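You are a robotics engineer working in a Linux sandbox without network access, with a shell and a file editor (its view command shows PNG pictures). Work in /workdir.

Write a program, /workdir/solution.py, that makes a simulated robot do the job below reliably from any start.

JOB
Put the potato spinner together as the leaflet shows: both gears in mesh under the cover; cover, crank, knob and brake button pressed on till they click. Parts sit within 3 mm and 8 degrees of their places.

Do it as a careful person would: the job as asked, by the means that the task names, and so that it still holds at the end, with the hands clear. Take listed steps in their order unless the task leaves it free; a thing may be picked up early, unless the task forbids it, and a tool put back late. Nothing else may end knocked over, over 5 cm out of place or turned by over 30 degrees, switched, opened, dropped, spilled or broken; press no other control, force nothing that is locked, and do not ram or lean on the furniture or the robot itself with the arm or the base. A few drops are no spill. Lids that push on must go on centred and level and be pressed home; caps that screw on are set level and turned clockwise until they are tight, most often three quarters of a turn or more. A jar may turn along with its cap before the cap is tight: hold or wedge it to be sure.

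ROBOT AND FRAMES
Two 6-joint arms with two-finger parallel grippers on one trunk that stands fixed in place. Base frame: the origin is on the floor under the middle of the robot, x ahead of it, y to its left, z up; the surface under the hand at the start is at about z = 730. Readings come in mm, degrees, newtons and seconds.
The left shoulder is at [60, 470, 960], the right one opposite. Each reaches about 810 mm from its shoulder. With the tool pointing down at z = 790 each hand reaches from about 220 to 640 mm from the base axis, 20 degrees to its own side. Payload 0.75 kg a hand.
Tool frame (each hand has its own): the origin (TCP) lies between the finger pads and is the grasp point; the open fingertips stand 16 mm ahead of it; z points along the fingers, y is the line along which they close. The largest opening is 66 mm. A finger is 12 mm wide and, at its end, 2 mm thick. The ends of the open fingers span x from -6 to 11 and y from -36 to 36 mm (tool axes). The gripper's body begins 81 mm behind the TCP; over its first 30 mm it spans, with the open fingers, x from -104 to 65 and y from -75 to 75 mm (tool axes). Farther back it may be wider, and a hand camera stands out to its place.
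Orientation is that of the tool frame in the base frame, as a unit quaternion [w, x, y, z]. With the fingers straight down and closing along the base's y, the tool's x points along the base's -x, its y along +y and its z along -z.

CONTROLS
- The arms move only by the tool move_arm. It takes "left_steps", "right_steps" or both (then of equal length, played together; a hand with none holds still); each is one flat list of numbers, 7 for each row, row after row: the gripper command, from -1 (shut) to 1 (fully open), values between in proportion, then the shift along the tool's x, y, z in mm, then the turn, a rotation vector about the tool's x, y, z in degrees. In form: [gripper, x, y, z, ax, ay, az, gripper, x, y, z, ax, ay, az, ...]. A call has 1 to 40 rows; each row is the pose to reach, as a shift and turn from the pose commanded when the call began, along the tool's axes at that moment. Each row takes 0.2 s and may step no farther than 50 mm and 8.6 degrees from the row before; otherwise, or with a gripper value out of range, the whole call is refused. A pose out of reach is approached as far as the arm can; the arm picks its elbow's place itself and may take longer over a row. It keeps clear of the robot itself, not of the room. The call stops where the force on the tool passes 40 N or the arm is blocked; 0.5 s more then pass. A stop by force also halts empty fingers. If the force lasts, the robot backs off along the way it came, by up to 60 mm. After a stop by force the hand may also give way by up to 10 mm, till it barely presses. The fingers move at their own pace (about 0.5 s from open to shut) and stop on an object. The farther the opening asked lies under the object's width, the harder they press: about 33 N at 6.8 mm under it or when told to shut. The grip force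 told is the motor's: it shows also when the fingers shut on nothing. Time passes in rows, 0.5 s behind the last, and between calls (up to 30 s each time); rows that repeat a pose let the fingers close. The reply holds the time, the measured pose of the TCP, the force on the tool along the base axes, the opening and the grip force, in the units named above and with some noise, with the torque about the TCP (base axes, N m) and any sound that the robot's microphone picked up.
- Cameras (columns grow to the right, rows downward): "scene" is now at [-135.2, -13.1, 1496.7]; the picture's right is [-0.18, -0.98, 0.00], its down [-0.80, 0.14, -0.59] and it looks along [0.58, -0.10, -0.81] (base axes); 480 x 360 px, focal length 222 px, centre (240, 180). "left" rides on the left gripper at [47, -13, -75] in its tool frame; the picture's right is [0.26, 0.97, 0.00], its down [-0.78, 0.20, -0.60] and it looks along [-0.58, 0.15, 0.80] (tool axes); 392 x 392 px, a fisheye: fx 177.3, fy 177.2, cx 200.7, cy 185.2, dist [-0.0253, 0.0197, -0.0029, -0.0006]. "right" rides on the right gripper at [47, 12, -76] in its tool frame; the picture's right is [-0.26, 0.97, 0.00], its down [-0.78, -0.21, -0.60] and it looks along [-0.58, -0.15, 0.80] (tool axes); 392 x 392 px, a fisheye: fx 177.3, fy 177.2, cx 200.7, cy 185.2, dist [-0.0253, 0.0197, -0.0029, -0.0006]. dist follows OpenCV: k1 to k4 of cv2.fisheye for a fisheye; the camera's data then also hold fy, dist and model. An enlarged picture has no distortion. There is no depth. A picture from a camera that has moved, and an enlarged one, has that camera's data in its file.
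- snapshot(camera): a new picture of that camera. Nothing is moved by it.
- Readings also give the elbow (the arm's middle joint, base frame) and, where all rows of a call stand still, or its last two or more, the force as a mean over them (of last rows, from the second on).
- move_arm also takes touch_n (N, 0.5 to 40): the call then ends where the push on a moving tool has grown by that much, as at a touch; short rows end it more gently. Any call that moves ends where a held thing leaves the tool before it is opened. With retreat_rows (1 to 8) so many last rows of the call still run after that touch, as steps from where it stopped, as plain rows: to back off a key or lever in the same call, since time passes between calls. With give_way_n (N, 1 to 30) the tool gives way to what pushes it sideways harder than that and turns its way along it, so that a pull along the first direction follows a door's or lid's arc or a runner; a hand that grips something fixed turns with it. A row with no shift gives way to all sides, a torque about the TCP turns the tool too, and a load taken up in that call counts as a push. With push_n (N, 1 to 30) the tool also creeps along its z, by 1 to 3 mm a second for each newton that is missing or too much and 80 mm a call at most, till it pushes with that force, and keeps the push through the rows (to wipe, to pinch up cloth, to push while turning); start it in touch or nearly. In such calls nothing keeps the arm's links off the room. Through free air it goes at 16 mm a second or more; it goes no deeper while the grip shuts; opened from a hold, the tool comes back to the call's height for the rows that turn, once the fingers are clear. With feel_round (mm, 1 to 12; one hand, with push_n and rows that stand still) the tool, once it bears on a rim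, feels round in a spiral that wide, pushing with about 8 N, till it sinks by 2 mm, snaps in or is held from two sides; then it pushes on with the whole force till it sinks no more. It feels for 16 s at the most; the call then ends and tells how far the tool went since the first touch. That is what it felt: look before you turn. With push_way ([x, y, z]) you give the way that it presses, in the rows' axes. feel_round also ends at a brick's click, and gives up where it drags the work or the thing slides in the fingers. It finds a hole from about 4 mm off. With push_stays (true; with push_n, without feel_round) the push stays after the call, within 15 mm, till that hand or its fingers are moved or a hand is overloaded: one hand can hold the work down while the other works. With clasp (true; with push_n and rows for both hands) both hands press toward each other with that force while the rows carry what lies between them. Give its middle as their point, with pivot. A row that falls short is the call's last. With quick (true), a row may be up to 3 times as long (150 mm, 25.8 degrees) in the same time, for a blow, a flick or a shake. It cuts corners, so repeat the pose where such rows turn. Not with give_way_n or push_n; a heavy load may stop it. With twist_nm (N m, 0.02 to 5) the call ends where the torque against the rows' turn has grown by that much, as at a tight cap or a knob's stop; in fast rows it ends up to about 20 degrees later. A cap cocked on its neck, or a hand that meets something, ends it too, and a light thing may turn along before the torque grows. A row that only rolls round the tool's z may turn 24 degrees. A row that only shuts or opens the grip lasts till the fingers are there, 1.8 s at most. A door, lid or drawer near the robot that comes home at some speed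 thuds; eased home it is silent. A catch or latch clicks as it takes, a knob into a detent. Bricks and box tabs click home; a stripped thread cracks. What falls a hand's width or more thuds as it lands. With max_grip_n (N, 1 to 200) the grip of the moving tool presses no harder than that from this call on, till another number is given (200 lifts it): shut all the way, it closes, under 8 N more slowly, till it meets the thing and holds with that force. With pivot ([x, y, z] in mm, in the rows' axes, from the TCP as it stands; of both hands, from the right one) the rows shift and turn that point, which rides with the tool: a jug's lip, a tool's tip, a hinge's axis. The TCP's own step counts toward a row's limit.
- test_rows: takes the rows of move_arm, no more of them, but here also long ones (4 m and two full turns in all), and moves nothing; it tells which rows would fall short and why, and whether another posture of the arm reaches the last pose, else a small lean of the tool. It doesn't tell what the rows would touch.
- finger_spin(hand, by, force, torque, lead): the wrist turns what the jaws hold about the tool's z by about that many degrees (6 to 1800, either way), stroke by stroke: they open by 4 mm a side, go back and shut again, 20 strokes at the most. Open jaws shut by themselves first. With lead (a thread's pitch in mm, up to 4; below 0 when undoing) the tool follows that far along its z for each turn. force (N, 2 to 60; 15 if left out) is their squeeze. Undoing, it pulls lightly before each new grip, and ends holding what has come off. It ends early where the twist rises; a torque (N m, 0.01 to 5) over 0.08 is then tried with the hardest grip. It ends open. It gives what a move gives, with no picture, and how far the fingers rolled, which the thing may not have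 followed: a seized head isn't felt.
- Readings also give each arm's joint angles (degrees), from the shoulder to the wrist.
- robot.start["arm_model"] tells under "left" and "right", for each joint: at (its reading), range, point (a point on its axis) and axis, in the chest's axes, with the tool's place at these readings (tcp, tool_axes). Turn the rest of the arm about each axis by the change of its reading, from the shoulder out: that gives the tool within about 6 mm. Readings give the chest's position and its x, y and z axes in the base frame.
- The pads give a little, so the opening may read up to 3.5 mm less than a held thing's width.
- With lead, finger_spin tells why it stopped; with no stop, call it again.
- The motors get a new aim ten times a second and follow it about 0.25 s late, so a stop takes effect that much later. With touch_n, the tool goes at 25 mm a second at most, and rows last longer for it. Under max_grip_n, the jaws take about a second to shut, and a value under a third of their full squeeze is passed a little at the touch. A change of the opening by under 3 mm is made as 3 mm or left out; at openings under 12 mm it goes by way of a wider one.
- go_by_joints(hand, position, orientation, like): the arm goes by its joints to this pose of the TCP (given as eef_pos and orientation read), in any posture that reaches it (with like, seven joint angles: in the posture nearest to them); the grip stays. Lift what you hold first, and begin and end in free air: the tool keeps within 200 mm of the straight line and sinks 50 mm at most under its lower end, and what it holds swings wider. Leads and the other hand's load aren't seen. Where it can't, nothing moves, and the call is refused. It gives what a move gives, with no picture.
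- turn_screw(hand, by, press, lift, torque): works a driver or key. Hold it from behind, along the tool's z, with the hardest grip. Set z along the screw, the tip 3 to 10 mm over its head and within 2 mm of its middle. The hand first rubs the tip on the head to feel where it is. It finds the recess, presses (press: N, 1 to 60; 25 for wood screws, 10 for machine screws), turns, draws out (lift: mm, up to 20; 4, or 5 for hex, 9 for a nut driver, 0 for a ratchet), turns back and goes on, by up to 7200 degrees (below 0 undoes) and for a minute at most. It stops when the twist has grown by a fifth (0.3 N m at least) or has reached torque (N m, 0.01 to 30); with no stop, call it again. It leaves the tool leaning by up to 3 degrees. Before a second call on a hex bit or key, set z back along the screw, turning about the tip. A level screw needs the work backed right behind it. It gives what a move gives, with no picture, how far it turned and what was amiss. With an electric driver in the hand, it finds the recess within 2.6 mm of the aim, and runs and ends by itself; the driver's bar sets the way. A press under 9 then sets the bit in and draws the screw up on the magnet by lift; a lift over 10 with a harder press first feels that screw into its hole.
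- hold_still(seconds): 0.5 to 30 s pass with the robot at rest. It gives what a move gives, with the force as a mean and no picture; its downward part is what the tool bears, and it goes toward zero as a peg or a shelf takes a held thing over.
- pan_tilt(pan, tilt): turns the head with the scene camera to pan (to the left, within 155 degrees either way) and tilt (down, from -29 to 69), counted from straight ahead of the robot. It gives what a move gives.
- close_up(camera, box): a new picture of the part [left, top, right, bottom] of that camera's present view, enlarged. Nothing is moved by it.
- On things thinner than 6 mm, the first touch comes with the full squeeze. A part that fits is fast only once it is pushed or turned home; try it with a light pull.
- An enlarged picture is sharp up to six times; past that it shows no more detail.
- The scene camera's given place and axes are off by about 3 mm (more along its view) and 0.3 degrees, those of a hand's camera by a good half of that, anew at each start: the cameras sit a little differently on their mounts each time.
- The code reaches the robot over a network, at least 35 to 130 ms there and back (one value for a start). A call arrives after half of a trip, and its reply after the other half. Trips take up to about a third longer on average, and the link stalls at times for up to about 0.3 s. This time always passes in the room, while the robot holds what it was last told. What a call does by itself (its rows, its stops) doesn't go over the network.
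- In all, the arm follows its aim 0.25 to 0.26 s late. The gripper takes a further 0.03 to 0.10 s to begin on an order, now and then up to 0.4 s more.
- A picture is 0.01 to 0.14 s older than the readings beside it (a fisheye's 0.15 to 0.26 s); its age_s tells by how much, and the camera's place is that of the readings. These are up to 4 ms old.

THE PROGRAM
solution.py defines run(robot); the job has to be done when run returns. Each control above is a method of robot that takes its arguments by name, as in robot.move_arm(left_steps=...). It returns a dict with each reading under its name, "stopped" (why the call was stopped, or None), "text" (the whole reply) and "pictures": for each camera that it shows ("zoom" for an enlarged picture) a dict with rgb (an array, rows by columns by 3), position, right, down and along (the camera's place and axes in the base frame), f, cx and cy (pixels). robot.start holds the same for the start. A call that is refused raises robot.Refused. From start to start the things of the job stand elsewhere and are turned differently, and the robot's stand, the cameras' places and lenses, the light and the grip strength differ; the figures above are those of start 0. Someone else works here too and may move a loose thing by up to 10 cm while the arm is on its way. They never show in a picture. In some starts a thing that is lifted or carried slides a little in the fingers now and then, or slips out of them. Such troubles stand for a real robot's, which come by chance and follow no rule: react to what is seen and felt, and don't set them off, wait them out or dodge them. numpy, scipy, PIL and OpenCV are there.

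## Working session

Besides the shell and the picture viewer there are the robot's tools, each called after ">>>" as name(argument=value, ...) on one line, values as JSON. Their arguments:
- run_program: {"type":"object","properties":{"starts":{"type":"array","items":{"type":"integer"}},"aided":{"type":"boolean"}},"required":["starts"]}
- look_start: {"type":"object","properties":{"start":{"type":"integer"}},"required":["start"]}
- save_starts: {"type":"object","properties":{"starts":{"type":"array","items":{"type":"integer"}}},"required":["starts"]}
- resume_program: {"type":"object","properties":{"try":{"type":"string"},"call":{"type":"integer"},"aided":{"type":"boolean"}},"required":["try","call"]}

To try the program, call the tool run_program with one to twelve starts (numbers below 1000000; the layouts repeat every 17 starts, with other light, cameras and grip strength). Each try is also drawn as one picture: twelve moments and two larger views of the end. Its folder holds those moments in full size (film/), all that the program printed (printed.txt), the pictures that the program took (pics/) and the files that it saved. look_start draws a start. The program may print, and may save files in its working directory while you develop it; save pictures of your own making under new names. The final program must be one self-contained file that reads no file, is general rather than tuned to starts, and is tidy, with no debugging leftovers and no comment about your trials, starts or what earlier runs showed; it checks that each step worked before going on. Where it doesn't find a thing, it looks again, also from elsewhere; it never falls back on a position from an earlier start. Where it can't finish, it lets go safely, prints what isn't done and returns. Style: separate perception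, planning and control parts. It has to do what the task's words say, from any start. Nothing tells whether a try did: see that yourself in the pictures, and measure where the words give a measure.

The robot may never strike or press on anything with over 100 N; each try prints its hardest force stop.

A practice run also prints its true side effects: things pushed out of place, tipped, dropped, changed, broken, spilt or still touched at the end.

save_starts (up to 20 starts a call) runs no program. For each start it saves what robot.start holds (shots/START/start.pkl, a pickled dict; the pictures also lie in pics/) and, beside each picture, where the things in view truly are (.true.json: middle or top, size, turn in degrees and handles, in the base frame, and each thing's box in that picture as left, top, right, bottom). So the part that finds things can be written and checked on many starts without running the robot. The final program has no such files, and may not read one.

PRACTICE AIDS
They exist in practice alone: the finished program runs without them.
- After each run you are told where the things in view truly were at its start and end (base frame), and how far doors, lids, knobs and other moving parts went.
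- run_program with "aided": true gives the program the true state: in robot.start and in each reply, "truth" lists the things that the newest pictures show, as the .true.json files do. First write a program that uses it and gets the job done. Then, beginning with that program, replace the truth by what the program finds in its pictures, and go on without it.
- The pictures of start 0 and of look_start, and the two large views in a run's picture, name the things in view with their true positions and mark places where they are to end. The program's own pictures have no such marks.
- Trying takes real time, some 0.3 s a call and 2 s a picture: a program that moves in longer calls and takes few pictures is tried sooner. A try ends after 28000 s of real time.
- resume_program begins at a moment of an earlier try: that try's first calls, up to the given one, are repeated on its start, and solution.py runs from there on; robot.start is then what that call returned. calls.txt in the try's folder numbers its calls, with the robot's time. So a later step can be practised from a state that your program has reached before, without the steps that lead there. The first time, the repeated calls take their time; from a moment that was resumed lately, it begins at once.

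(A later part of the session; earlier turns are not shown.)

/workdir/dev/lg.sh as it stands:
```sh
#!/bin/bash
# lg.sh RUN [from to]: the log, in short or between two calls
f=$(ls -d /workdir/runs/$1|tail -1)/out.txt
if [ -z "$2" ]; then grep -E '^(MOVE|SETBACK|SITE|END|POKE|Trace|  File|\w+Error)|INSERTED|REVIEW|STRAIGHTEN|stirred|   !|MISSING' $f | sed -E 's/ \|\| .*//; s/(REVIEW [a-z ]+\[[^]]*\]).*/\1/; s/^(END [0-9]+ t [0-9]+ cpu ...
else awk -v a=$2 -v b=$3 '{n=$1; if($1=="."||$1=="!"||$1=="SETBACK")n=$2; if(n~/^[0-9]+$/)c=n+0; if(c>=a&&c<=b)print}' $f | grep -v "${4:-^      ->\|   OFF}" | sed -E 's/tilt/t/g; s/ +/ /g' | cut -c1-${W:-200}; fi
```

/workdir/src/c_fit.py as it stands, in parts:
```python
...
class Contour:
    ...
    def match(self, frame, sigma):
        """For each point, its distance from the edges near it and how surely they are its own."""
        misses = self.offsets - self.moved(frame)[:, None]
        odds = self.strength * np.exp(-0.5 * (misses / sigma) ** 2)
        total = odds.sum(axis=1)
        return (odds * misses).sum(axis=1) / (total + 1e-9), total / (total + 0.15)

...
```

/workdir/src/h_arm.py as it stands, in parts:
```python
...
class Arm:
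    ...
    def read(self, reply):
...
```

View /workdir/pics/a.png

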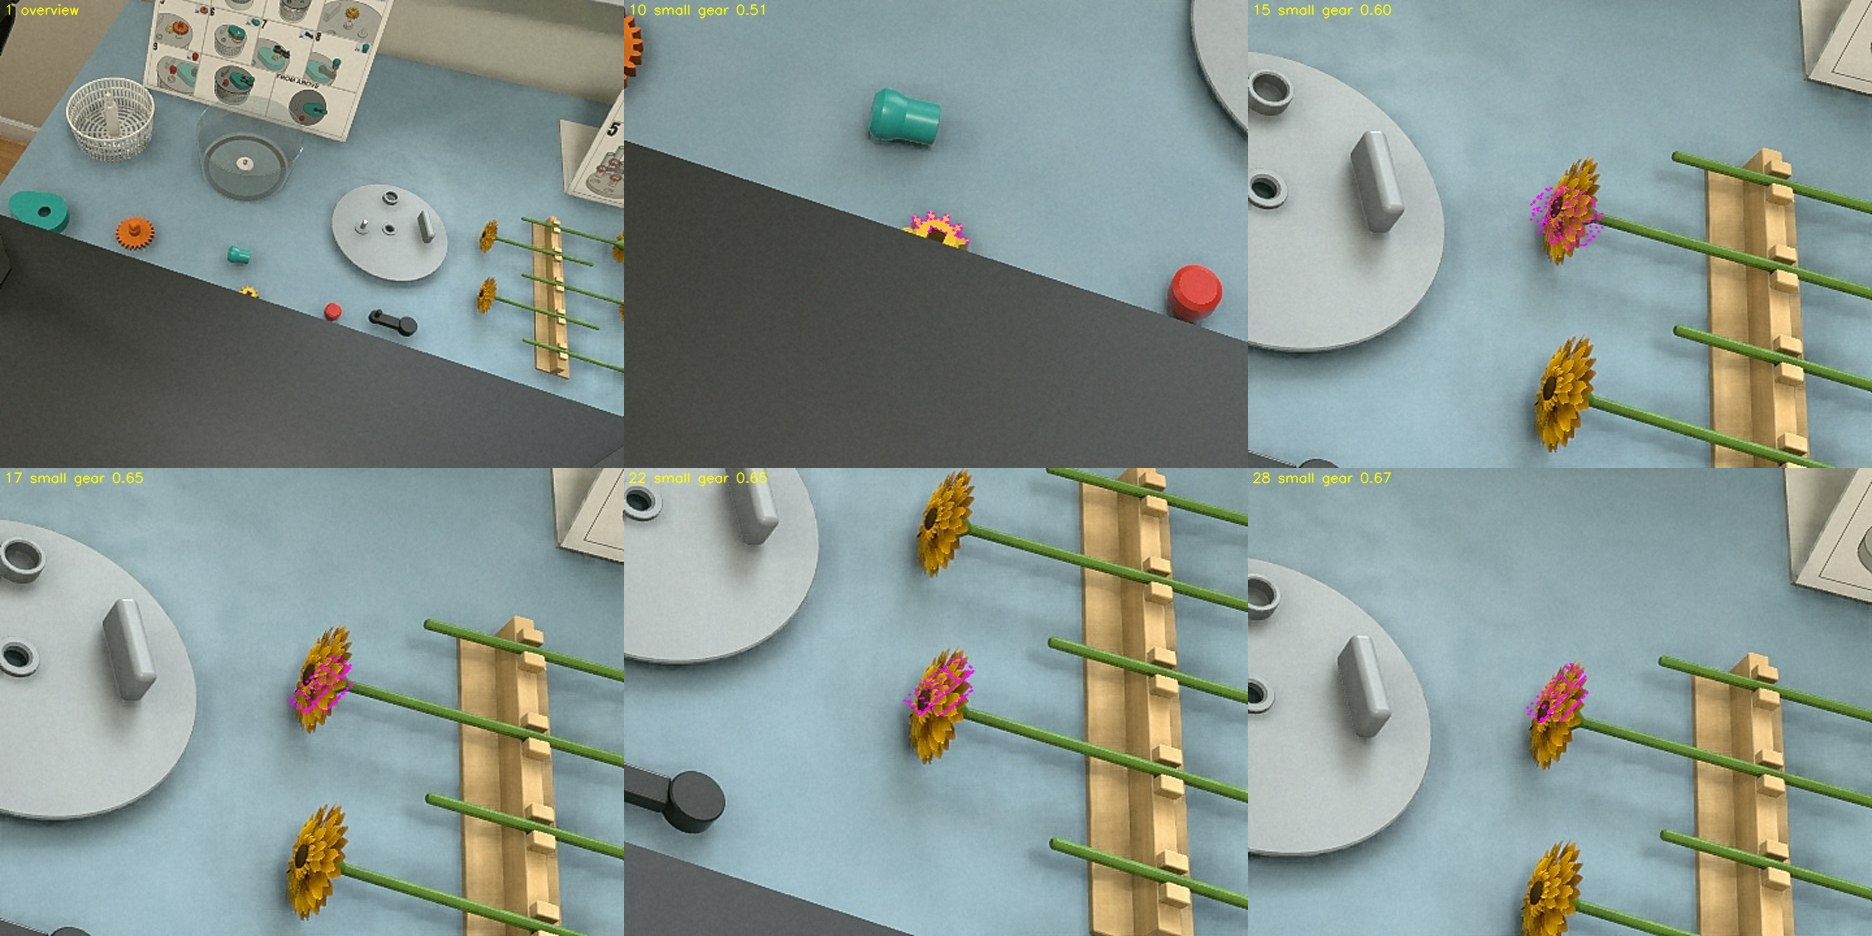

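```bash
cd /workdir; cat > dev/t46.py <<'E'
import glob,re,collections,numpy as np
# scores of the scene camera's first survey: the accepted one of each part, and the best other place
acc=collections.defaultdict(list);oth=collections.defaultdict(list)
for d in sorted(glob.glob('/workdir/runs/0[34]*_start*')):
    try: L=open(d+'/out.txt').read().split('\n')
    except: continue
    seen=collections.defaultdict(list);n=0
    for l in L:
        if 'LOOK' in l:
            n+=1
            if n>1:break
        m=re.match(r'(\d+) scene recognise (.*?) v\d+ score ([\d.]+) n \d+ share ([\d.]+) \[ *([-\d.]+) +([-\d.]+)',l)
        if m and int(m[1])<40: seen[m[2]].append((float(m[3]),float(m[5]),float(m[6]),float(m[4])))
    for p,v in seen.items():
        b=max(v);acc[p].append((b[0],d[-12:],b[3]))
        o=[x for x in v if np.hypot(x[1]-b[1],x[2]-b[2])>40]
        if o:oth[p].append((max(o)[0],d[-12:]))
for p in acc:
    s=sorted(acc[p]);print(p,len(s),'median',s[len(s)//2][0],'low',s[:9]);print('    others',sorted(oth[p])[::-1][:5])
E
python dev/t46.py; sed -n 150,233p src/c_fit.py
```

```text
lid 78 median 0.75 low [(0.69, 's/030_start5', 1.0), (0.7, '033_start109', 1.0), (0.71, '038_start127', 1.0), (0.72, '/031_start24', 1.0), (0.72, '/031_start29', 1.0), (0.72, '037_start114', 1.0), (0.72, '037_start123', 1.0), (0.72, '038_start131', 1.0), (0.73, '/030_start10', 1.0)]
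    others [(0.53, '033_start109'), (0.5, '037_start114'), (0.48, '038_start127'), (0.45, 's/030_start5'), (0.45, '038_start131')]
basket 78 median 0.76 low [(0.72, '038_start129', 1.0), (0.73, '/031_start19', 1.0), (0.73, '037_start121', 1.0), (0.73, '037_start123', 1.0), (0.74, '/031_start25', 1.0), (0.74, '/031_start38', 1.0), (0.74, '038_start131', 1.0), (0.74, '041_start136', 1.0), (0.74, '041_start137', 1.0)]
    others [(0.35, '038_start129')]
bowl 78 median 0.67 low [(0.61, '/031_start38', 1.0), (0.61, '/031_start39', 1.0), (0.62, '037_start119', 1.0), (0.62, '037_start121', 1.0), (0.62, 's/030_start5', 1.0), (0.63, '/030_start10', 1.0), (0.63, '/030_start11', 1.0), (0.63, '/031_start23', 1.0), (0.63, '041_start145', 1.0)]
    others [(0.42, '037_start116'), (0.42, '033_start107'), (0.41, '037_start124'), (0.41, '/031_start26'), (0.41, '/031_start24')]
cover 78 median 0.83 low [(0.63, 's/031_start3', 0.49), (0.64, '037_start122', 0.52), (0.64, 's/030_start3', 0.49), (0.65, '033_start105', 0.52), (0.65, '041_start139', 0.52), (0.69, '041_start137', 0.62), (0.74, '033_start103', 0.68), (0.76, '045_start154', 0.72), (0.77, '037_start120', 0.74)]
    others [(0.22, '037_start122'), (0.2, '041_start137'), (0.18, '041_start139'), (0.12, 's/031_start3'), (0.12, 's/030_start3')]
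large gear 78 median 0.81 low [(0.07, '/031_start39', 0.33), (0.77, '045_start149', 1.0), (0.79, '038_start135', 1.0), (0.8, '/030_start10', 1.0), (0.8, '/031_start24', 1.0), (0.8, '/031_start25', 1.0), (0.8, '/031_start27', 1.0), (0.8, '/031_start29', 1.0), (0.8, '033_start103', 1.0)]
    others [(0.06, '/031_start39')]
small gear 77 median 0.8 low [(0.52, '033_start103', 1.0), (0.54, 's/030_start1', 1.0), (0.56, '041_start137', 1.0), (0.58, '037_start120', 1.0), (0.58, '041_start143', 1.0), (0.62, '038_start126', 1.0), (0.67, '045_start154', 1.0), (0.78, '045_start152', 1.0), (0.79, '/031_start27', 1.0)]
    others [(0.65, '045_start154'), (0.56, '041_start143'), (0.56, '037_start120'), (0.55, '041_start137'), (0.54, 's/030_start1')]
knob 78 median 0.82 low [(0.45, '/031_start39', 0.57), (0.65, '033_start106', 0.5), (0.74, '037_start123', 0.66), (0.76, '/030_start14', 1.0), (0.76, '045_start153', 1.0), (0.77, '033_start103', 1.0), (0.77, '041_start140', 0.84), (0.78, '033_start102', 1.0), (0.78, '037_start116', 1.0)]
    others [(0.38, '/031_start39'), (0.35, '033_start106')]
brake button 77 median 0.78 low [(0.64, '037_start121', 1.0), (0.72, '/031_start29', 1.0), (0.73, '/030_start12', 1.0), (0.73, '/031_start24', 1.0), (0.73, '033_start103', 0.75), (0.73, '038_start126', 1.0), (0.73, '045_start148', 1.0), (0.73, '045_start153', 1.0), (0.73, 's/030_start3', 1.0)]
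    others []
crank 78 median 0.79 low [(0.35, '/031_start39', 0.28), (0.58, '041_start144', 1.0), (0.6, '/030_start14', 1.0), (0.6, '041_start138', 1.0), (0.73, '/030_start13', 1.0), (0.73, 's/030_start1', 1.0), (0.75, '033_start113', 1.0), (0.76, '/030_start11', 1.0), (0.76, '/031_start25', 1.0)]
    others [(0.61, '045_start152'), (0.58, '038_start130'), (0.58, '033_start106'), (0.57, '045_start150'), (0.57, '041_start144')]
    def gradient(self, frame):
        base = self.moved(frame)
        return np.column_stack([(self.moved(nudged(frame, step)) - base) * 100 for step in np.eye(6) / 100])


def leeway(across, along, tilt, spin, axis=UP):
    """The information matrix of a pose that is known to so many mm and degrees about an axis."""
    on_axis = np.outer(axis, axis)
    matrix = np.zeros((6, 6))
    matrix[:3, :3] = (np.eye(3) - on_axis) / across ** 2 + on_axis / along ** 2
    matrix[3:, 3:] = (np.eye(3) - on_axis) / tilt ** 2 + on_axis / spin ** 2
    return matrix


class Fit:
    """The pose of a shape that best explains the edges in a view, starting from a guess."""

    def __init__(self, view, shape, guess, prior, others=(), reach=8.0, expected=None):
        self.view, self.frame, self.information = view, guess, prior
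        self.score, self.count, self.share = 0.0, 0, 0.0
        expected = guess if expected is None else expected
        stages = [reach / 2 ** k for k in range(4) if reach / 2 ** k > 3] + [3.0, 2.5]
        for stage in stages:
            contour = Contour(view, shape, self.frame, others)
            if len(contour.points) < 8:
                return
            contour.find_edges(np.ceil(stage))
            gradient = contour.gradient(self.frame)
            for sigma in np.geomspace(stage / 2, stage / 4, 5):
                miss, trust = contour.match(self.frame, sigma)
                weight = trust / (sigma ** 2 * max(1.0, len(trust) / 40))
                self.information = prior + gradient.T @ (gradient * weight[:, None])
                step = np.linalg.solve(self.information,
                                       gradient.T @ (weight * miss) + prior @ difference(expected, self.frame))
                self.frame = nudged(self.frame, step)
        self.score, self.count, self.share = float(trust.mean()), len(trust) * contour.stride, contour.share

    @property
    def evidence(self):
        """By how much the contour that lies on edges outweighs the one that does not."""
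        return self.count * (self.score - 0.5)


def edge_maps(view, directions=8):
    """For each direction of the normal, how surely each pixel lies on or next to such an edge."""
    if view.maps is None:
        dx, dy = (cv2.Sobel(view.tones, cv2.CV_32F, *order, scale=1 / 8) for order in ((1, 0), (0, 1)))
        view.maps = []
        for angle in np.arange(directions) * np.pi / directions:
            across = np.linalg.norm(dx * np.cos(angle) + dy * np.sin(angle), axis=2)
            along = np.linalg.norm(dy * np.cos(angle) - dx * np.sin(angle), axis=2)
            slope = np.maximum(across - 1.5 * along, 0)
            sure = slope ** 2 / (slope ** 2 + FAINT_EDGE ** 2)
            view.maps.append(cv2.GaussianBlur(sure, (0, 0), 1.2) - 0.7 * cv2.GaussianBlur(sure, (0, 0), 6))
        view.maps = np.array(view.maps, np.float32)
    return view.maps


def edge_kinds(contour, maps):
    angles = np.arctan2(contour.normals[:, 1], contour.normals[:, 0])
    return np.round(angles / np.pi * len(maps)).astype(int) % len(maps)


def rate(view, shape, frame, guesses, others=()):
    """How well the contour that the shape has at one pose lies on edges at each of many poses near it."""
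    contour, maps = Contour(view, shape, frame, others, 2.5, most=80), edge_maps(view)
    pixels = view.project(contour.points @ np.swapaxes(guesses[:, :3, :3], 1, 2) + guesses[:, None, :3, 3])
    columns, rows = np.moveaxis(np.clip(np.round(pixels).astype(int), 0, view.size - 1), -1, 0)
    return maps[edge_kinds(contour, maps), rows, columns].sum(axis=1) / max(1, len(contour.points))


def slide(view, shape, frame, radius, others):
    """Slides the shape's contour over the picture. Returns the best score and the pixel shift that gives it."""
    contour = Contour(view, shape, frame, others, 2.5, most=200)
    if len(contour.points) < 8:
        return 0.0, np.zeros(2)
    maps, radius = edge_maps(view), int(radius)
    padded = np.pad(maps, ((0, 0), (radius, radius), (radius, radius)))
    kinds = edge_kinds(contour, maps)
    total = np.zeros((2 * radius + 1, 2 * radius + 1), np.float32)
    for kind, (column, row) in zip(kinds, np.round(contour.pixels).astype(int)):
        total += padded[kind, row:row + 2 * radius + 1, column:column + 2 * radius + 1]
    row, column = np.unravel_index(total.argmax(), total.shape)
    return float(total.max() / len(kinds)), np.array([column - radius, row - radius], float)
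```

```bash
cd /workdir; dev/lg.sh 045_start152 | tail -32; echo; dev/lg.sh 045_start146 | tail -22
```

```text
 INSERTED cover [-0.2 5.3 16.8 1.4 4.2 4.6]
 INSERTED cover [ 3.5 -2.3 -5.9 0.6 -1.2 -1.9]
 REVIEW cover [ 1.3 -0.7 4.8 -0.8 -1.3 -1.1]
POKE cover left 0.12988063699734248
POKE cover left 0.1299260816884973
POKE cover left 0.12992555494696562
MOVE crank left final w26 0.3 [332.3 330.5 749.5] t [-7.1 7. ] yaw 135.1 > [427. 75.1 873.7] t [-4.5 -8.9] yaw -117.0
 ! DROPPED crank [-2. -6.] 63
SETBACK 1116 the crank has fallen out of the fingers
 MISSING crank crank [437, 89] y51 t10 z857
 REVIEW crank [-2.5 -2.3 1.2 0.5 0.4 -1.4]
MOVE crank left final w26 0.2 [424.4 73. 880.5] t [ 2.1 -1.3] yaw -115.1 > [426.4 75.3 873.7] t [-4.1 -9.1] yaw -114.2
 stirred [-0.1 2.3 -6.1 0.6 0.5 0.4] [ 2. -2. 11.]
 stirred [ 0.5 -0.3 -6. 0.7 0.3 0. ] [ 5. -5. 8.]
 stirred [ 0.3 -1.1 -6.1 0.8 0.2 0. ] [ 1. -2. 7.]
 INSERTED crank [ 0.4 -1.2 6.6 7. -3.9 1.5]
 stirred [ -0.1 2.2 -10.8 0.4 -0.1 0.8] [-4. 4. 9.]
 stirred [-0.9 0.7 -6.8 0.4 0. -0.4] [ 4. -3. 8.]
 stirred [ 0.1 0.3 -6.7 0.4 -0.1 0.2] [ 3. -1. 9.]
 INSERTED crank [ 0.9 -1.8 7.2 7.3 -3.7 0.9]
 stirred [-1.1 0.6 -7.2 0.4 -0.1 0.1] [ 5. -4. 7.]
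 stirred [ 0.6 1.6 -6.6 1.2 0. 0.2] [ 4. -2. 10.]
 stirred [ 0.6 1.6 -6.4 1.1 -0. 0.1] [ 4. -2. 10.]
 INSERTED crank [ 1.2 -0.9 7.3 6.1 -4.6 0.2]
SETBACK 1268 the crank does not go on
MOVE crank left final w26 0.5 [425.6 69. 879.9] t [ 2.2 -1.6] yaw -114.8 > [430. 72.2 872.8] t [-5.1 -8.5] yaw -120.9
SETBACK 1298 the seat of the crank cannot be made out
MOVE crank left final w26 1.4 [425.6 69. 879.9] t [ 2.2 -1.6] yaw -114.8 > [432.6 70.9 872.8] t [-5.5 -8.3] yaw -123.8
SETBACK 1304 the seat of the crank cannot be made out
MOVE crank left final w26 1.3 [425. 67.9 880.8] t [ -2. -10.6] yaw 64.7 > [431.9 70.4 874.1] t [-10.9 -16.3] yaw 56.3
SETBACK 1311 the seat of the crank cannot be made out
END 1313 t 1748 cpu 121

 ! 801 l [379. 113. 932.] F [ 1. -1. 1.] heard: thud, thud
 ! DROPPED crank [ 2. 37.] 51
SETBACK 801 the crank has fallen out of the fingers
 MISSING crank crank [91, 253] y66 t90 z-5
 MISSING brake button brake button [490, 844] y-162 t180 z0
 REVIEW crank [-3.4 5.6 -1.2 0.2 0.2 -9.5]
MOVE crank right stop w26 9.1 [ 416.2 -434.4 749. ] t [0. 0.] yaw -135.4 > [ 411.2 -169.4 749. ] t [ 0. -0.] yaw 120.0
SETBACK 834 the crank is not where it was
 MISSING crank crank [91, 253] y66 t90 z-5
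 MISSING brake button brake button [490, 844] y-162 t180 z0
 REVIEW crank [ 1.2 0.4 -1.2 0.2 0. 1.9]
MOVE crank right stop w8 22.4 [ 362.8 -576.6 746.4] t [ 17.1 -32.8] yaw -72.6 > [ 375. -157.5 761. ] t [ 0. 43.9] yaw -90.0
SETBACK 869 the crank is not where it was
 MISSING crank crank [91, 253] y66 t90 z-5
 MISSING brake button brake button [490, 844] y-162 t180 z0
 REVIEW crank [-5.8 -0.7 -0.5 -0.1 0. -6.6]
SETBACK 934 the crank is nowhere to be seen
 MISSING crank crank [91, 253] y66 t90 z-5
 MISSING brake button brake button [490, 844] y-162 t180 z0
 REVIEW crank [ 6.7 -0.6 -1. -0.2 -0.1 -6.4]
SETBACK 993 the crank is nowhere to be seen
END 999 t 1319 cpu 187
```

```bash
cd /workdir; dev/lg.sh 045_start152 | head -60 | tail -48; grep -n "SEATED" src/*.py | head -3; sed -n 1,75p src/f_space.py
```

```text
MOVE lid right final w11 9.6 [542.2 -52.4 765.2] t [18.9 4.2] yaw -167.1 > [360. -6.6 850.6] t [-15. 12.6] yaw -40.0
 INSERTED lid [ 0.2 0.1 0.2 0. -0.4 0.4]
 REVIEW lid [ 0. 0. -1. -0.3 0. -0. ]
MOVE small gear right final w33 1.3 [ 417.7 -210.8 748.6] t [-13.9 13.9] yaw -45.0 > [393.2 39.7 850.6] t [ 7.9 17.9] yaw -113.7
 ! DROPPED small gear [ 3. -19.] 38
SETBACK 511 the small gear has fallen out of the fingers
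MOVE small gear right final w33 15.4 [ 547.3 -306.9 753.3] t [23. 44.] yaw -117.6 > [395.5 35.5 847.8] t [-2.8 28.5] yaw 95.5
SETBACK 531 the small gear is not where it was
 MISSING small gear small gear [403, 23] y-48 t8 z828
 REVIEW small gear [-0.7 0.1 -0.7 0.8 0.1 0.5]
MOVE small gear left final w33 1.0 [402. 20.2 850.7] t [ 5.6 -10.8] yaw 116.7 > [392.4 40. 850.6] t [ 11.4 -16. ] yaw 125.5
 INSERTED small gear [ 0.6 -1.4 2.4 -0.5 -0.4 -0.1]
 REVIEW small gear [-0.9 0.9 3.3 0.8 -0. 0.3]
MOVE large gear left final w20 0.1 [365.9 229.4 758.2] t [ 0.2 -0.1] yaw 115.7 > [423.4 74.1 859.7] t [0. 0.] yaw -99.4
 ! DROPPED large gear [-9. 43.] 73
SETBACK 650 the large gear has fallen out of the fingers
 MISSING large gear large gear [415, 126] y52 t0 z828
 REVIEW large gear [2.6 4.1 0.9 0.1 0. 6.1]
MOVE large gear left final w20 0.3 [414.2 122.4 855.9] t [-0.2 0. ] yaw 21.5 > [420.8 72.8 859.7] t [-0. -0.] yaw 21.5
 INSERTED large gear [ 1.1 -1.8 1.9 -0.2 -0.1 0.2]
 REVIEW large gear [ 0.4 -0.2 1.2 -0.7 0.2 1.1]
MOVE cover left final w53 0.4 [399.8 368.9 751.3] t [ 0. -0.2] yaw -103.0 > [397.4 40. 850. ] t [0. 0.] yaw -130.3
 ! DROPPED cover [-8. 49.] 54
SETBACK 765 the cover has fallen out of the fingers
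MOVE cover left final w53 0.9 [435.8 264.3 751. ] t [-0. 0.] yaw -72.8 > [395.1 38. 848.8] t [ 0. -0.] yaw 49.2
SETBACK 811 the cover sits askew in the fingers
MOVE cover left final w53 0.3 [481.9 238.9 751. ] t [-0. -0.] yaw 35.4 > [396.2 40.8 849.1] t [-0. 0.] yaw -132.7
SETBACK 861 the cover is not where it was
MOVE cover left final w53 1.5 [436.7 258.5 751.5] t [ 2.5 -9.6] yaw -75.4 > [393.3 38. 849.5] t [6.6 7.4] yaw 48.4
 stirred [ -0.2 2.3 -17.7 0.3 0.6 1. ] [-5. 9. 9.]
 stirred [ 1.7 4.2 -16.9 0.3 0.4 1.1] [-5. 8. 7.]
 stirred [ 3.1 5.8 -16.2 0.3 0.3 0.9] [-7. 8. 12.]
 INSERTED cover [-0.2 5.3 16.8 1.4 4.2 4.6]
 INSERTED cover [ 3.5 -2.3 -5.9 0.6 -1.2 -1.9]
 REVIEW cover [ 1.3 -0.7 4.8 -0.8 -1.3 -1.1]
POKE cover left 0.12988063699734248
POKE cover left 0.1299260816884973
POKE cover left 0.12992555494696562
MOVE crank left final w26 0.3 [332.3 330.5 749.5] t [-7.1 7. ] yaw 135.1 > [427. 75.1 873.7] t [-4.5 -8.9] yaw -117.0
 ! DROPPED crank [-2. -6.] 63
SETBACK 1116 the crank has fallen out of the fingers
 MISSING crank crank [437, 89] y51 t10 z857
 REVIEW crank [-2.5 -2.3 1.2 0.5 0.4 -1.4]
MOVE crank left final w26 0.2 [424.4 73. 880.5] t [ 2.1 -1.3] yaw -115.1 > [426.4 75.3 873.7] t [-4.1 -9.1] yaw -114.2
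 stirred [-0.1 2.3 -6.1 0.6 0.5 0.4] [ 2. -2. 11.]
 stirred [ 0.5 -0.3 -6. 0.7 0.3 0. ] [ 5. -5. 8.]
 stirred [ 0.3 -1.1 -6.1 0.8 0.2 0. ] [ 1. -2. 7.]
 INSERTED crank [ 0.4 -1.2 6.6 7. -3.9 1.5]
src/h_arm.py:12:SEATED = 6.0  # a part that is less than this above its seat has engaged
src/h_arm.py:147:            if height < SEATED:
src/k_job.py:235:            if miss[2] < SEATED:
from d_parts import *
from e_linkage import *
# ============================================================================
# Planning: free space, postures and paths
# ============================================================================

GRIPPER = Shape(prism(oblong(32, 75), -100, -72, at=(-3, 0)), prism(oblong(14, 30), -95, -70, at=(52, 0)),
                prism(oblong(38, 28), -140, -90, at=(-72, 0)), prism(oblong(36, 40), -215, -100)).skin(15.0)
MAP_CELL, MAP_CORNER, MAP_SIZE = 2.0, np.array([0.0, -760.0]), (460, 760)
CLUTTER = 70.0  # how high unknown things beside the kit are taken to stand


def cells_of(points):
    cells = np.round((np.asarray(points)[..., :2] - MAP_CORNER) / MAP_CELL).astype(np.int32)
    return np.clip(cells, 0, np.array(MAP_SIZE, np.int32) - 1)


def disc(radius):
    return cv2.getStructuringElement(cv2.MORPH_ELLIPSE, (2 * int(radius / MAP_CELL) + 1,) * 2)


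def depths(mask):
    return cv2.distanceTransform(np.uint8(mask), cv2.DIST_L2, 3) * MAP_CELL


class Table:
    """The area that is known to be table with nothing on it but the kit, and how high the unknown may stand round it.
    What hides the table from the `eye` may hang nearer to it. `snags` are poses in which the tool has met something."""

    def __init__(self, kit, bare, eye):
        hull = np.zeros(MAP_SIZE, np.uint8)
        cv2.fillConvexPoly(hull, cv2.convexHull(cells_of(kit))[:, 0, ::-1], 1)
        self.area, self.snags = hull.copy(), []
        self.area[tuple(cells_of(bare).T)] = 1
        self.area = cv2.morphologyEx(self.area, cv2.MORPH_CLOSE, np.ones((3, 3)))
        self.area = cv2.morphologyEx(self.area, cv2.MORPH_OPEN, disc(36)) | hull
        nearer = 0.75 * CLUTTER / (eye[2] - TABLE)
        drawn_in = np.c_[(1 - nearer) * np.eye(2), nearer * (eye[:2] - MAP_CORNER)[::-1] / MAP_CELL]
        free = self.area & cv2.warpAffine(self.area, drawn_in, MAP_SIZE[::-1], flags=cv2.INTER_NEAREST) | hull
        behind = np.cumsum(hull, axis=0) >= np.maximum(hull.sum(axis=0), 1)
        self.unknown = TABLE + np.clip(depths(1 - free) * np.where(behind, 3, 2), 0, np.where(behind, 280, CLUTTER))


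class Relief:
    """A map of how high some things, pairs of a part and its pose, stand on the table."""

    def __init__(self, things, table):
        heights = np.full(MAP_SIZE, TABLE, np.float32)
        triangles = np.concatenate([np.zeros((0, 3, 3))] + [apply(frame, part.hull.triangles)
                                                            for part, frame in things])
        tops, corners = triangles[:, :, 2].max(axis=1), np.ascontiguousarray(cells_of(triangles)[..., ::-1])
        for index in np.argsort(tops):
            cv2.fillConvexPoly(heights, corners[index], float(tops[index]))
        heights[:int(PLATFORM_EDGE / MAP_CELL)] = PLATFORM_TOP
        self.table, self.bare = table, heights
        self.near, self.wide = cv2.dilate(heights, disc(5)), cv2.dilate(heights, disc(14))
        self.doubtful = np.maximum(cv2.dilate(self.wide, disc(12)), table.unknown)

    def room(self, points):
        """How far points are from the nearest thing."""
        return depths(self.bare <= TABLE)[tuple(cells_of(points).T)]

    def inset(self, points):
        """How far points are inside the area that is known to be table."""
        return depths(self.table.area)[tuple(cells_of(points).T)]

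    def clearance(self, heights, tools, points):
        """For each pose of the tool, how far the lowest of the points that ride with it is above a map."""
        lowest = []
        for some in np.array_split(tools, 1 + len(tools) // 100):
            moved = points @ np.swapaxes(some[:, :3, :3], 1, 2) + some[:, None, :3, 3]
            cells = cells_of(moved)
            lowest.append((moved[..., 2] - heights[cells[..., 0], cells[..., 1]]).min(axis=1))
        return np.concatenate(lowest)
```

```bash
cd /workdir; grep "REVIEW" runs/045_start152/out.txt | sed -E 's/bowl.*lid/lid/' | cut -c1-260; grep -h "REVIEW cover" runs/0[34]*/out.txt | sed -E 's/ bowl.*\| cover/ cover/; s/ +/ /g' | awk '{print $NF}' | sort | uniq -c;  grep -h "REVIEW cover" runs/0[34]*/out.txt | sed -E 's/.*REVIEW cover \[ *//; s/\].*//' | awk '{print int($3+100.5)-100}' | sort -n | uniq -c | tr '\n' ';'
```

```text
   REVIEW basket [ 0.   0.   0.8  0.  -0.7 -0. ] bowl [393, 41] y-166 t0 z730 | basket [394, 42] y50 t0 z741
   REVIEW lid [ 0.   0.  -1.  -0.3  0.  -0. ] lid [394, 42] y51 t0 z816
   REVIEW small gear [-0.7  0.1 -0.7  0.8  0.1  0.5] lid [394, 42] y51 t0 z816 | small gear [403, 23] y-48 t8 z828
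   REVIEW small gear [-0.9  0.9  3.3  0.8 -0.   0.3] lid [394, 40] y51 t0 z816 | small gear [394, 42] y-39 t0 z832
   REVIEW large gear [2.6 4.1 0.9 0.1 0.  6.1] lid [394, 40] y51 t0 z816 | small gear [394, 42] y-39 t0 z832 | large gear [415, 126] y52 t0 z828
   REVIEW large gear [ 0.4 -0.2  1.2 -0.7  0.2  1.1] lid [395, 40] y50 t0 z816 | small gear [394, 41] y-45 t0 z832 | large gear [425, 75] y51 t0 z832
   REVIEW cover [ 1.3 -0.7  4.8 -0.8 -1.3 -1.1] lid [395, 40] y48 t0 z816 | small gear [394, 41] y-47 t0 z832 | large gear [425, 74] y50 t0 z832 | cover [416, 64] y44 t175 z841
   REVIEW crank [-2.5 -2.3  1.2  0.5  0.4 -1.4] lid [395, 40] y48 t0 z816 | small gear [394, 41] y-49 t0 z832 | large gear [425, 74] y50 t0 z832 | cover [417, 64] y50 t175 z841 | crank [437, 89] y50 t10 z857
      2 z826
      1 z827
     72 z830
      1 z841
      1 -2;      2 -1;     10 0;     49 1;     11 2;      1 3;      1 4;      1 5;
```

```bash
cd /workdir; cat src/h_arm.py | sed -n 1,179p
```

```text
import re
from e_linkage import *
from f_space import *
import hooks as dev  # dev
# ============================================================================
# Control: one arm
# ============================================================================

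WAIST_PLAY = 0.2  # degrees by which the aim leads before the waist turns
GAIN, BAND = 0.5, 0.5  # the share of a small miss that one step takes back, and the turn that is let pass
FRICTION = 2200.0  # N mm at the shoulder
SEATED = 6.0  # a part that is less than this above its seat has engaged
STIFFNESS = np.array([0.75, 3.5, 3.5, 0.18, 0.65, 0.18])  # N m for each degree by which a joint trails


class Setback(Exception):
    """A step did not work out, and has to be begun again."""


class Arm:
    """Moves one arm. Its joints read a little off (`offsets`) and stick, so that they trail their aim (`lag`)."""

    def __init__(self, robot, side, sounds):
        self.robot, self.side, self.sounds = robot, side, sounds
        self.linkage = Linkage(robot.start, side)
        self.offsets, self.lag, self.opening = np.zeros(6), np.zeros(6), WIDEST
        self.tip = shift(*FINGERTIP)
        self.read(robot.start)

    def read(self, reply):
        w, x, y, z = reply[self.side + "_orientation"]
        self.reading = pose(reply[self.side + "_eef_pos"], Rotation.from_quat([x, y, z, w]).as_matrix())
        self.joints = self.linkage.joints(self.reading)
        self.force = np.array(reply.get(self.side + "_mean force", reply[self.side + "_contact_force"]))
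        self.gap = reply[self.side + "_finger_gap"]
        self.sounds += re.findall("snap|pop", str(reply.get("heard")))
        self.reply = reply  # dev

    @property
    def tool(self):
        return self.linkage.tool(self.joints + self.offsets)

    @property
    def bearing(self):
        """The upward force on the tool, beyond what the joints' friction can feign."""
        return self.force[2] - FRICTION / length((self.reading[:3, 3] - self.linkage.shoulder)[:2])

    def send(self, changes, rests=1):
        """One call, whose rows change the joints' aim by so much. Tells whether it ran to its end."""
        before, aim = self.joints, self.joints + self.lag
        steps = inverse(self.linkage.tool(aim)) @ self.linkage.tool(aim + np.array([*changes, *[changes[-1]] * rests]))
        rows = [[2 * self.opening / WIDEST - 1, *step[:3, 3], *rotation_vector(step)] for step in steps]
        try:
            reply = self.robot.move_arm(**{self.side + "_steps": [float(value) for value in np.ravel(rows)]})
        except self.robot.Refused as refusal:
            raise Setback("a move was refused: %s" % refusal)
        self.read(reply)
        self.lag = np.zeros(6) if reply["stopped"] else self.lag + changes[-1] + before - self.joints
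        dev.moved(self)  # dev
        return not reply["stopped"]

    def grip(self, opening):
        self.opening = float(np.clip(opening, 0, WIDEST))
        self.send([np.zeros(6)], rests=3)

    def follow(self, path):
        """Moves smoothly through a list of true joint angles."""
        path = np.array([self.joints, *(np.array(path) - self.offsets)])
        dense = np.concatenate([np.linspace(a, b, 12, endpoint=False) for a, b in zip(path, path[1:])] + [path[-1:]])
        tools = self.linkage.tool(dense)
        steps = np.array([difference(b, a) for a, b in zip(tools, tools[1:])])
        effort = np.max([np.linalg.norm(steps[:, :3], axis=1) / 28, np.linalg.norm(steps[:, 3:], axis=1) / 5,
                         np.abs(np.diff(dense, axis=0)).max(axis=1) / 7], axis=0)
        spent = np.r_[0, np.cumsum(effort + 1e-9)]
        count = int(np.ceil(spent[-1])) + 1
        share = np.linspace(0, 1, count + 1)[1:]
        share -= 0.5 * np.sin(2 * np.pi * share) / (2 * np.pi)
        rows = np.column_stack([np.interp(share * spent[-1], spent, column) for column in dense.T])
        origin = path[0]
        for first in range(0, count, 20):
            chunk = rows[first:first + 20]
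            if not self.send(chunk - origin, rests=int(first + 20 >= count)):
                return False
            origin = chunk[-1]
        self.lag = np.clip(self.lag, -2.5, 2.5)
        return True

    def miss(self, tool):
        """How far the working point is from where it would be with the tool at a pose, and the turn that is left."""
        return difference(tool @ self.tip, self.tool @ self.tip)

    def correct(self, tool, drop=0.0):
        """One small step: part of the way to the vertical line through a pose, and `drop` mm down."""
        miss, aim = self.miss(tool), self.joints + self.lag
        aside = miss[:2] * (GAIN if length(miss[:2]) < 2 else 0.8)
        turned = miss[3:] * np.clip(1 - BAND / (length(miss[3:]) + 1e-9), 0, 0.8)
        moved = nudged(self.linkage.tool(aim) @ self.tip, np.r_[aside, -drop, turned]) @ inverse(self.tip)
        change = self.linkage.joints(moved) - aim
        self.lag[0] = np.clip(self.lag[0], -WAIST_PLAY, WAIST_PLAY)
        if abs(change[0]) > 0.02:
            change[0] += np.sign(change[0]) * WAIST_PLAY - self.lag[0]
        count = int(np.ceil(max(np.abs(change).max() / 2, abs(drop) / 8, 1)))
        return self.send([change * (row + 1) / count for row in range(count)])

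    def lower(self, tool, tolerance=0.8):
        """Comes down the vertical line to a pose. Tells whether it got there without meeting anything."""
        for attempt in range(40):
            miss = self.miss(tool)
            height = -miss[2]
            aside = length(miss[:2]) + max(0.0, length(miss[3:]) - 0.8) - attempt / 30 + min(height, 0) / 2
            if height < 0.8 and aside < tolerance:
                break
            drop = min(height, max(2.5, height / 2.5)) if aside < tolerance + height / 5 else 0.0
            if not self.correct(tool, max(drop, 0)) or self.bearing > 7:
                return False
        return True

    def touch_down(self, tool, force, gate=np.inf, steer=True):
        """Comes down toward a pose in small steps, till something bears the tool with this force or it is well past.
        It slows down `gate` mm above the pose as long as it is not well aimed, and gives way to what guides it."""
        for attempt in range(60):
            miss = self.miss(tool)
            dev.descending(self, miss)  # dev
            if miss[2] > 9 or attempt and self.bearing > force:
                break
            guided = not steer or attempt and self.bearing > 0.5
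            if guided:
                tool = shift(*-miss[:2]) @ tool
            waiting = not guided and 0 < -miss[2] - gate < 4.5 and length(miss[:2]) > 0.7 + attempt / 40
            if not self.correct(tool, 0.7 if waiting else 2.5):
                break

    def stir(self, radius, angle):
        """Takes the working point round and back, and rocks it about the vertical, with the push that it has."""
        aim, rows = self.joints + self.lag, []
        for share in np.linspace(0, np.pi, 17)[1:]:
            aside = radius * min(1.0, 2.5 * np.sin(share)) * np.array([np.cos(3 * share), np.sin(3 * share)])
            step = np.r_[aside, 0, 0, 0, angle * np.sin(2 * share)]
            rows.append(self.linkage.joints(nudged(self.linkage.tool(aim) @ self.tip, step) @ inverse(self.tip)) - aim)
        self.send(rows)

    def work_in(self, tool, entry, angle):
        """Lowers the load to a pose, `entry` mm above which it engages. Where it catches, it is stirred."""
        self.touch_down(tool, 4.0, gate=entry)
        for radius in (2.0, 3.0, 4.0):
            height = -self.miss(tool)[2]
            if height < SEATED:
                break
            self.stir(radius, angle * radius)
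            miss = self.miss(tool)
            dev.note('   stirred', miss.round(1), self.force.round(0))  # dev
            if -miss[2] < height - 1.5:
                tool = nudged(tool @ self.tip, -miss * [1, 1, 0, 0, 0, 1]) @ inverse(self.tip)
            if self.bearing < 4:
                self.touch_down(tool, 4.0)

    def rise(self, height):
        """Goes straight up. The shoulder sticks the longest, so its aim leads until it gives."""
        start, joints = self.tool, self.joints
        for lead in (0.9, 0.4, 0.4, 0.4, 0.4, 0.4, 0.4, 0.4):
            if self.joints[1] < joints[1] - 0.1:
                break
            self.send([np.array([0, -lead, 0, 0, 0, 0])], rests=0)
        done = 0.0
        while done < height:
            step = min(5 + done, height - done)
            self.correct(within_reach(self.linkage, raised(start, done)), -step)
            done += step

    def ease(self):
        """Takes the push off what the tool touches, by aiming at where it is."""
        self.send([-self.lag])

    def lean(self, force):
        """Changes the aim so that the working point presses with this much more force, a vector in N."""
        points = (self.linkage.tool(self.joints + np.r_[np.zeros((1, 6)), np.eye(6) / 100]) @ self.tip)[:, :3, 3]
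        change = np.degrees(points[1:] - points[0]) / 10 @ force / STIFFNESS
        count = int(np.ceil(np.abs(change).max() / 1.5))
        return self.send([change * (row + 1) / count for row in range(count)], rests=2)
```

```bash
cd /workdir; for r in 029 030 031 033 037 041; do for d in runs/${r}_start*; do grep -H -A0 "SETBACK.*\(fallen\|slipped\|slid \|askew\)" $d/out.txt 2>/dev/null | sed -E 's/ \|\|.*//; s/runs\///; s/\/out.txt//' ; done; done; ls -d runs/029* runs/030* runs/031* runs/033* runs/037* runs/041* | wc -l; sed -n 75,134p src/f_space.py
```

```text
029_start2:SETBACK 742 the crank sits askew in the fingers
--
029_start2:SETBACK 801 the crank sits askew in the fingers
--
029_start2:SETBACK 854 the crank sits askew in the fingers
029_start4:SETBACK 473 the large gear sits askew in the fingers
--
029_start4:SETBACK 545 the large gear sits askew in the fingers
--
029_start4:SETBACK 602 the large gear sits askew in the fingers
--
029_start4:SETBACK 959 the crank sits askew in the fingers
030_start1:SETBACK 429 the small gear has slipped in the fingers
--
030_start1:SETBACK 784 the crank has slipped in the fingers
030_start8:SETBACK 610 the cover has fallen out of the fingers
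031_start38:SETBACK 275 the lid has fallen out of the fingers
--
031_start38:SETBACK 643 the crank has fallen out of the fingers
033_start107:SETBACK 133 the crank has fallen out of the fingers
--
033_start107:SETBACK 221 the crank has fallen out of the fingers
--
033_start107:SETBACK 864 the crank has fallen out of the fingers
033_start109:SETBACK 379 the lid sits askew in the fingers
033_start112:SETBACK 749 the crank has fallen out of the fingers
033_start113:SETBACK 184 the bowl has slipped in the fingers
037_start120:SETBACK 584 the cover has fallen out of the fingers
041_start136:SETBACK 155 the crank has fallen out of the fingers
--
041_start136:SETBACK 858 the knob has fallen out of the fingers
041_start137:SETBACK 181 the knob has fallen out of the fingers
--
041_start137:SETBACK 360 the lid has fallen out of the fingers
--
041_start137:SETBACK 603 the cover has fallen out of the fingers
--
041_start137:SETBACK 745 the crank has fallen out of the fingers
041_start138:SETBACK 490 the cover has fallen out of the fingers
--
041_start138:SETBACK 650 the crank has fallen out of the fingers
--
041_start138:SETBACK 844 the knob has fallen out of the fingers
041_start139:SETBACK 201 the crank has fallen out of the fingers
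--
041_start139:SETBACK 435 the lid has fallen out of the fingers
--
041_start139:SETBACK 688 the cover has fallen out of the fingers
--
041_start139:SETBACK 724 the cover has fallen out of the fingers
--
041_start139:SETBACK 762 the cover has slid too far in the fingers
--
041_start139:SETBACK 1252 the brake button has fallen out of the fingers
041_start140:SETBACK 96 the knob has fallen out of the fingers
041_start141:SETBACK 134 the crank has fallen out of the fingers
--
041_start141:SETBACK 374 the lid has fallen out of the fingers
--
041_start141:SETBACK 653 the cover has fallen out of the fingers
--
041_start141:SETBACK 1023 the brake button has fallen out of the fingers
041_start142:SETBACK 141 the crank has fallen out of the fingers
--
041_start142:SETBACK 289 the basket has fallen out of the fingers
--
041_start142:SETBACK 402 the lid has fallen out of the fingers
--
041_start142:SETBACK 665 the cover has fallen out of the fingers
041_start143:SETBACK 148 the crank has fallen out of the fingers
--
041_start143:SETBACK 463 the lid has fallen out of the fingers
--
041_start143:SETBACK 722 the cover has fallen out of the fingers
--
041_start143:SETBACK 1090 the brake button has fallen out of the fingers
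041_start144:SETBACK 546 the cover has fallen out of the fingers
--
041_start144:SETBACK 722 the crank has fallen out of the fingers
--
041_start144:SETBACK 1051 the brake button has fallen out of the fingers
041_start145:SETBACK 92 the knob has fallen out of the fingers
--
041_start145:SETBACK 388 the small gear has fallen out of the fingers
--
041_start145:SETBACK 578 the cover has fallen out of the fingers
--
041_start145:SETBACK 617 the cover has fallen out of the fingers
--
041_start145:SETBACK 775 the crank has fallen out of the fingers
61


def strain(linkage, tools):
    """How awkward poses are for an arm; infinite where it cannot take them."""
    waist, shoulder, elbow, forearm, pitch, roll = np.moveaxis(linkage.joints(tools), -1, 0)
    cost = 0.0
    for angle, least, easy, high, most in ((waist, -120, -100, 100, 120), (shoulder, -70, -40, 55, 66),
                                           (elbow, 36, 60, 150, 170), (forearm, -150, -80, 80, 150),
                                           (pitch, 20, 40, 105, 120), (roll, -166, -140, 140, 166)):
        excess = np.maximum(0, np.maximum((easy - angle) / (easy - least), (angle - high) / (most - high)))
        cost = cost + np.where(excess > 1, np.inf, 2 * excess ** 2)
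    return cost


def raised(tools, height):
    return shift(z=height) @ tools


def trouble(linkage, relief, tools, opening, lift):
    """How hard it is to come down by `lift` to each of these poses with the fingers so far open."""
    cost = np.maximum(strain(linkage, tools), strain(linkage, raised(tools, lift)))
    cost += (np.degrees(np.arccos(np.clip(-tools[..., 2, 2], -1, 1))) / 28) ** 2
    cost[np.abs(tools[..., 2, 1]) > 0.15] = np.inf
    open_to = cost < 12
    cost[~open_to] = np.inf
    if relief is None or not open_to.any():
        return cost
    tools, fingers = tools[open_to], finger_shape(opening).skin(7.0)
    upper = np.r_[GRIPPER, fingers[fingers[:, 2] < -25]]
    blocked = relief.clearance(relief.near, tools, np.r_[GRIPPER, fingers]) < -2
    tight = np.clip(8 - relief.clearance(relief.wide, tools, GRIPPER), 0, 12) / 3
    doubt = np.clip(15 - relief.clearance(relief.doubtful, tools, upper), 0, 45) / 15
    doubt += np.clip(-relief.clearance(relief.table.unknown, tools, GRIPPER), 0, 30) / 8
    for snag in relief.table.snags:
        near = np.linalg.norm(tools[:, :3, 3] - snag[:3, 3], axis=1) < 35
        doubt += near * 4 * np.exp(16 * (tools[:, :3, 2] @ snag[:3, 2] - 1))
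    cost[open_to] += np.where(blocked, np.inf, tight + doubt)
    return cost


def within_reach(linkage, tool):
    """The pose, drawn in toward the shoulder as far as is needed to keep the elbow bent."""
    x, y, z = tool[:3, 3] - linkage.hand * tool[:3, 2] - linkage.shoulder
    share = min(1.0, np.sqrt(max(0.0, (0.97 * (linkage.upper + linkage.fore)) ** 2 - z * z)) / np.hypot(x, y))
    return shift(x * (share - 1), y * (share - 1)) @ tool


def route(linkage, relief, start, goal, riders):
    """Joint angles that lead from one pose up, over the things and down to another."""
    def climb(tool, height):
        steps = np.linspace(0, max(0.0, height - tool[2, 3]), 5)
        above = [within_reach(linkage, raised(tool, step)) for step in steps if step > 0]
        return [linkage.joints(each) for each in (tool, *above)]

    for height in min(start[2, 3], goal[2, 3]) + np.arange(0, 330, 20):
        up, down = climb(start, height), climb(goal, height)[::-1]
        tools = linkage.tool(np.linspace(up[-1], down[0], 24))
        if relief.clearance(relief.doubtful, tools, riders).min() > 22 or height > 1030:
            break
    return up[1:] + down
```

```bash
cd /workdir; grep -l "not heard" runs/*/printed.txt; for d in runs/0[34]*_start*; do [ -f $d/out.txt ] && echo $d $(grep "^POKE" $d/out.txt | awk '{printf "%s ",$2}') $(grep -c "heard: .*pop" $d/out.txt); done | grep -v "cover crank knob brake 0" | cut -c1-120 | tail -42; for p in "small gear" "large gear" crank knob "brake button" lid basket; do echo -n "$p: "; grep -h "REVIEW $p" runs/03[137]*/out.txt | sed -E 's/.*REVIEW [a-z ]+\[ *//; s/\].*//' | awk '{print int($3+100.5)-100}' | sort -n | uniq -c | tr -s ' \n' ' '; echo; done
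```

```text
runs/045_start152/printed.txt
runs/033_start103 cover crank knob 0
runs/033_start104 cover crank knob 0
runs/033_start106 cover crank knob 0
runs/033_start107 cover crank knob 0
runs/033_start110 cover crank knob 0
runs/033_start112 cover crank knob 0
runs/033_start113 cover crank knob knob 0
runs/034_start38 0
runs/035_start38 crank knob 0
runs/036_start38 0
runs/037_start115 cover crank knob knob brake 0
runs/037_start117 cover crank knob 0
runs/037_start118 cover crank knob 0
runs/037_start119 cover crank knob 0
runs/037_start123 cover crank knob 0
runs/037_start124 cover crank knob 0
runs/037_start125 cover crank knob 0
runs/038_start127 cover cover crank knob 0
runs/038_start128 0
runs/038_start129 0
runs/038_start130 cover crank knob 0
runs/038_start131 cover crank knob knob knob 0
runs/038_start132 cover 0
runs/038_start135 0
runs/039_start132 0
runs/040_start132 crank knob knob 0
runs/041_start137 cover crank 0
runs/041_start138 cover crank knob 0
runs/041_start139 cover crank knob 0
runs/041_start140 0
runs/041_start141 cover crank knob 0
runs/041_start144 cover crank knob 0
runs/043_start114 0
runs/044_start114 0
runs/045_start146 cover 0
runs/045_start147 cover crank knob 0
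runs/045_start149 cover 0
runs/045_start150 cover 0
runs/045_start151 cover 0
runs/045_start152 cover cover cover 0
runs/045_start154 0
runs/045_start155 cover 0
small gear:  1 -2 1 0 1 2 18 3 17 4 
large gear:  3 0 15 1 18 2 1 3 
crank:  1 -1 3 0 2 1 13 2 22 3 
knob:  1 0 15 1 5 2 14 3 1 5 
brake button:  1 -3 3 0 13 1 10 2 7 3 1 4 
lid:  3 -3 11 -2 13 -1 5 0 2 1 1 2 1 3 
basket:  5 0 19 1 12 2 
```

```bash
cd /workdir; for s in 149 151 150 155; do echo "== $s"; dev/lg.sh 045_start$s | grep -A9 "DROPPED crank" | cut -c1-150; done
```

```text
== 149
 ! DROPPED crank [3. 5.] 52
SETBACK 913 the crank has fallen out of the fingers
 MISSING crank crank [266, 59] y32 t0 z0
 REVIEW crank [ 0.6 1.7 -0.8 0. -0.2 2.2]
MOVE crank right final w26 3.0 [ 435.6 -439.6 749. ] t [ 0. -0.] yaw 112.0 > [357. -2.5 873.2] t [ 0. -0.] yaw 3.7
SETBACK 961 the crank is not where it was
 MISSING crank crank [266, 59] y32 t0 z0
 REVIEW crank [-3.3 -5.1 -0.1 -0.2 0.3 5.3]
SETBACK 1035 the crank is nowhere to be seen
 MISSING crank crank [266, 59] y32 t0 z0
== 151
 ! DROPPED crank [-40. 1.] 56
SETBACK 669 the crank has fallen out of the fingers
 MISSING crank crank [-115, 255] y-54 t0 z0
 REVIEW crank [ 3.4 3.7 0.1 -0.3 -0.2 -3.8]
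MOVE crank right stop w16 21.1 [ 560.8 -492.9 751.1] t [0.2 5. ] yaw -92.6 > [ 445.2 -292.5 751.1] t [-1.3 -4.8] yaw 75.0
SETBACK 718 the crank is not where it was
 MISSING crank crank [-115, 255] y-54 t0 z0
 REVIEW crank [-6.4 -2.6 -0.2 0.1 -0.1 -2. ]
SETBACK 777 the crank is nowhere to be seen
 MISSING crank crank [-115, 255] y-54 t0 z0
== 150
 ! DROPPED crank [ 2. -30.] 39
SETBACK 779 the crank has fallen out of the fingers
 MISSING crank crank [649, -23] y26 t168 z718
 REVIEW crank [ 1.1 -2.2 0. -0.2 -0. -0.2]
SETBACK 839 the crank is nowhere to be seen
 MISSING crank crank [649, -23] y26 t168 z718
 REVIEW crank [-5.7 1.3 -0. 0.1 0.2 7. ]
SETBACK 907 the crank is nowhere to be seen
 MISSING crank crank [649, -23] y26 t168 z718
 REVIEW crank [-5.5 3.3 0.3 0. -0.2 2.6]
== 155
 ! DROPPED crank [-12. -21.] 55
SETBACK 737 the crank has fallen out of the fingers
 MISSING crank crank [438, 66] y86 t0 z853
 REVIEW crank [-5. 5.9 0.2 0.4 -0.1 -8.8]
SETBACK 792 the crank is nowhere to be seen
 MISSING crank crank [438, 66] y86 t0 z853
 REVIEW crank [-8.9 -1.9 0.1 0.2 0.5 8. ]
MOVE crank right stop w16 20.7 [ 516.2 -533.5 750.8] t [0.1 5. ] yaw 89.2 > [ 455.9 -274.2 750.8] t [-2.5 -4.3] yaw -120.0
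SETBACK 846 the crank is not where it was
 MISSING crank crank [438, 66] y86 t0 z853
```

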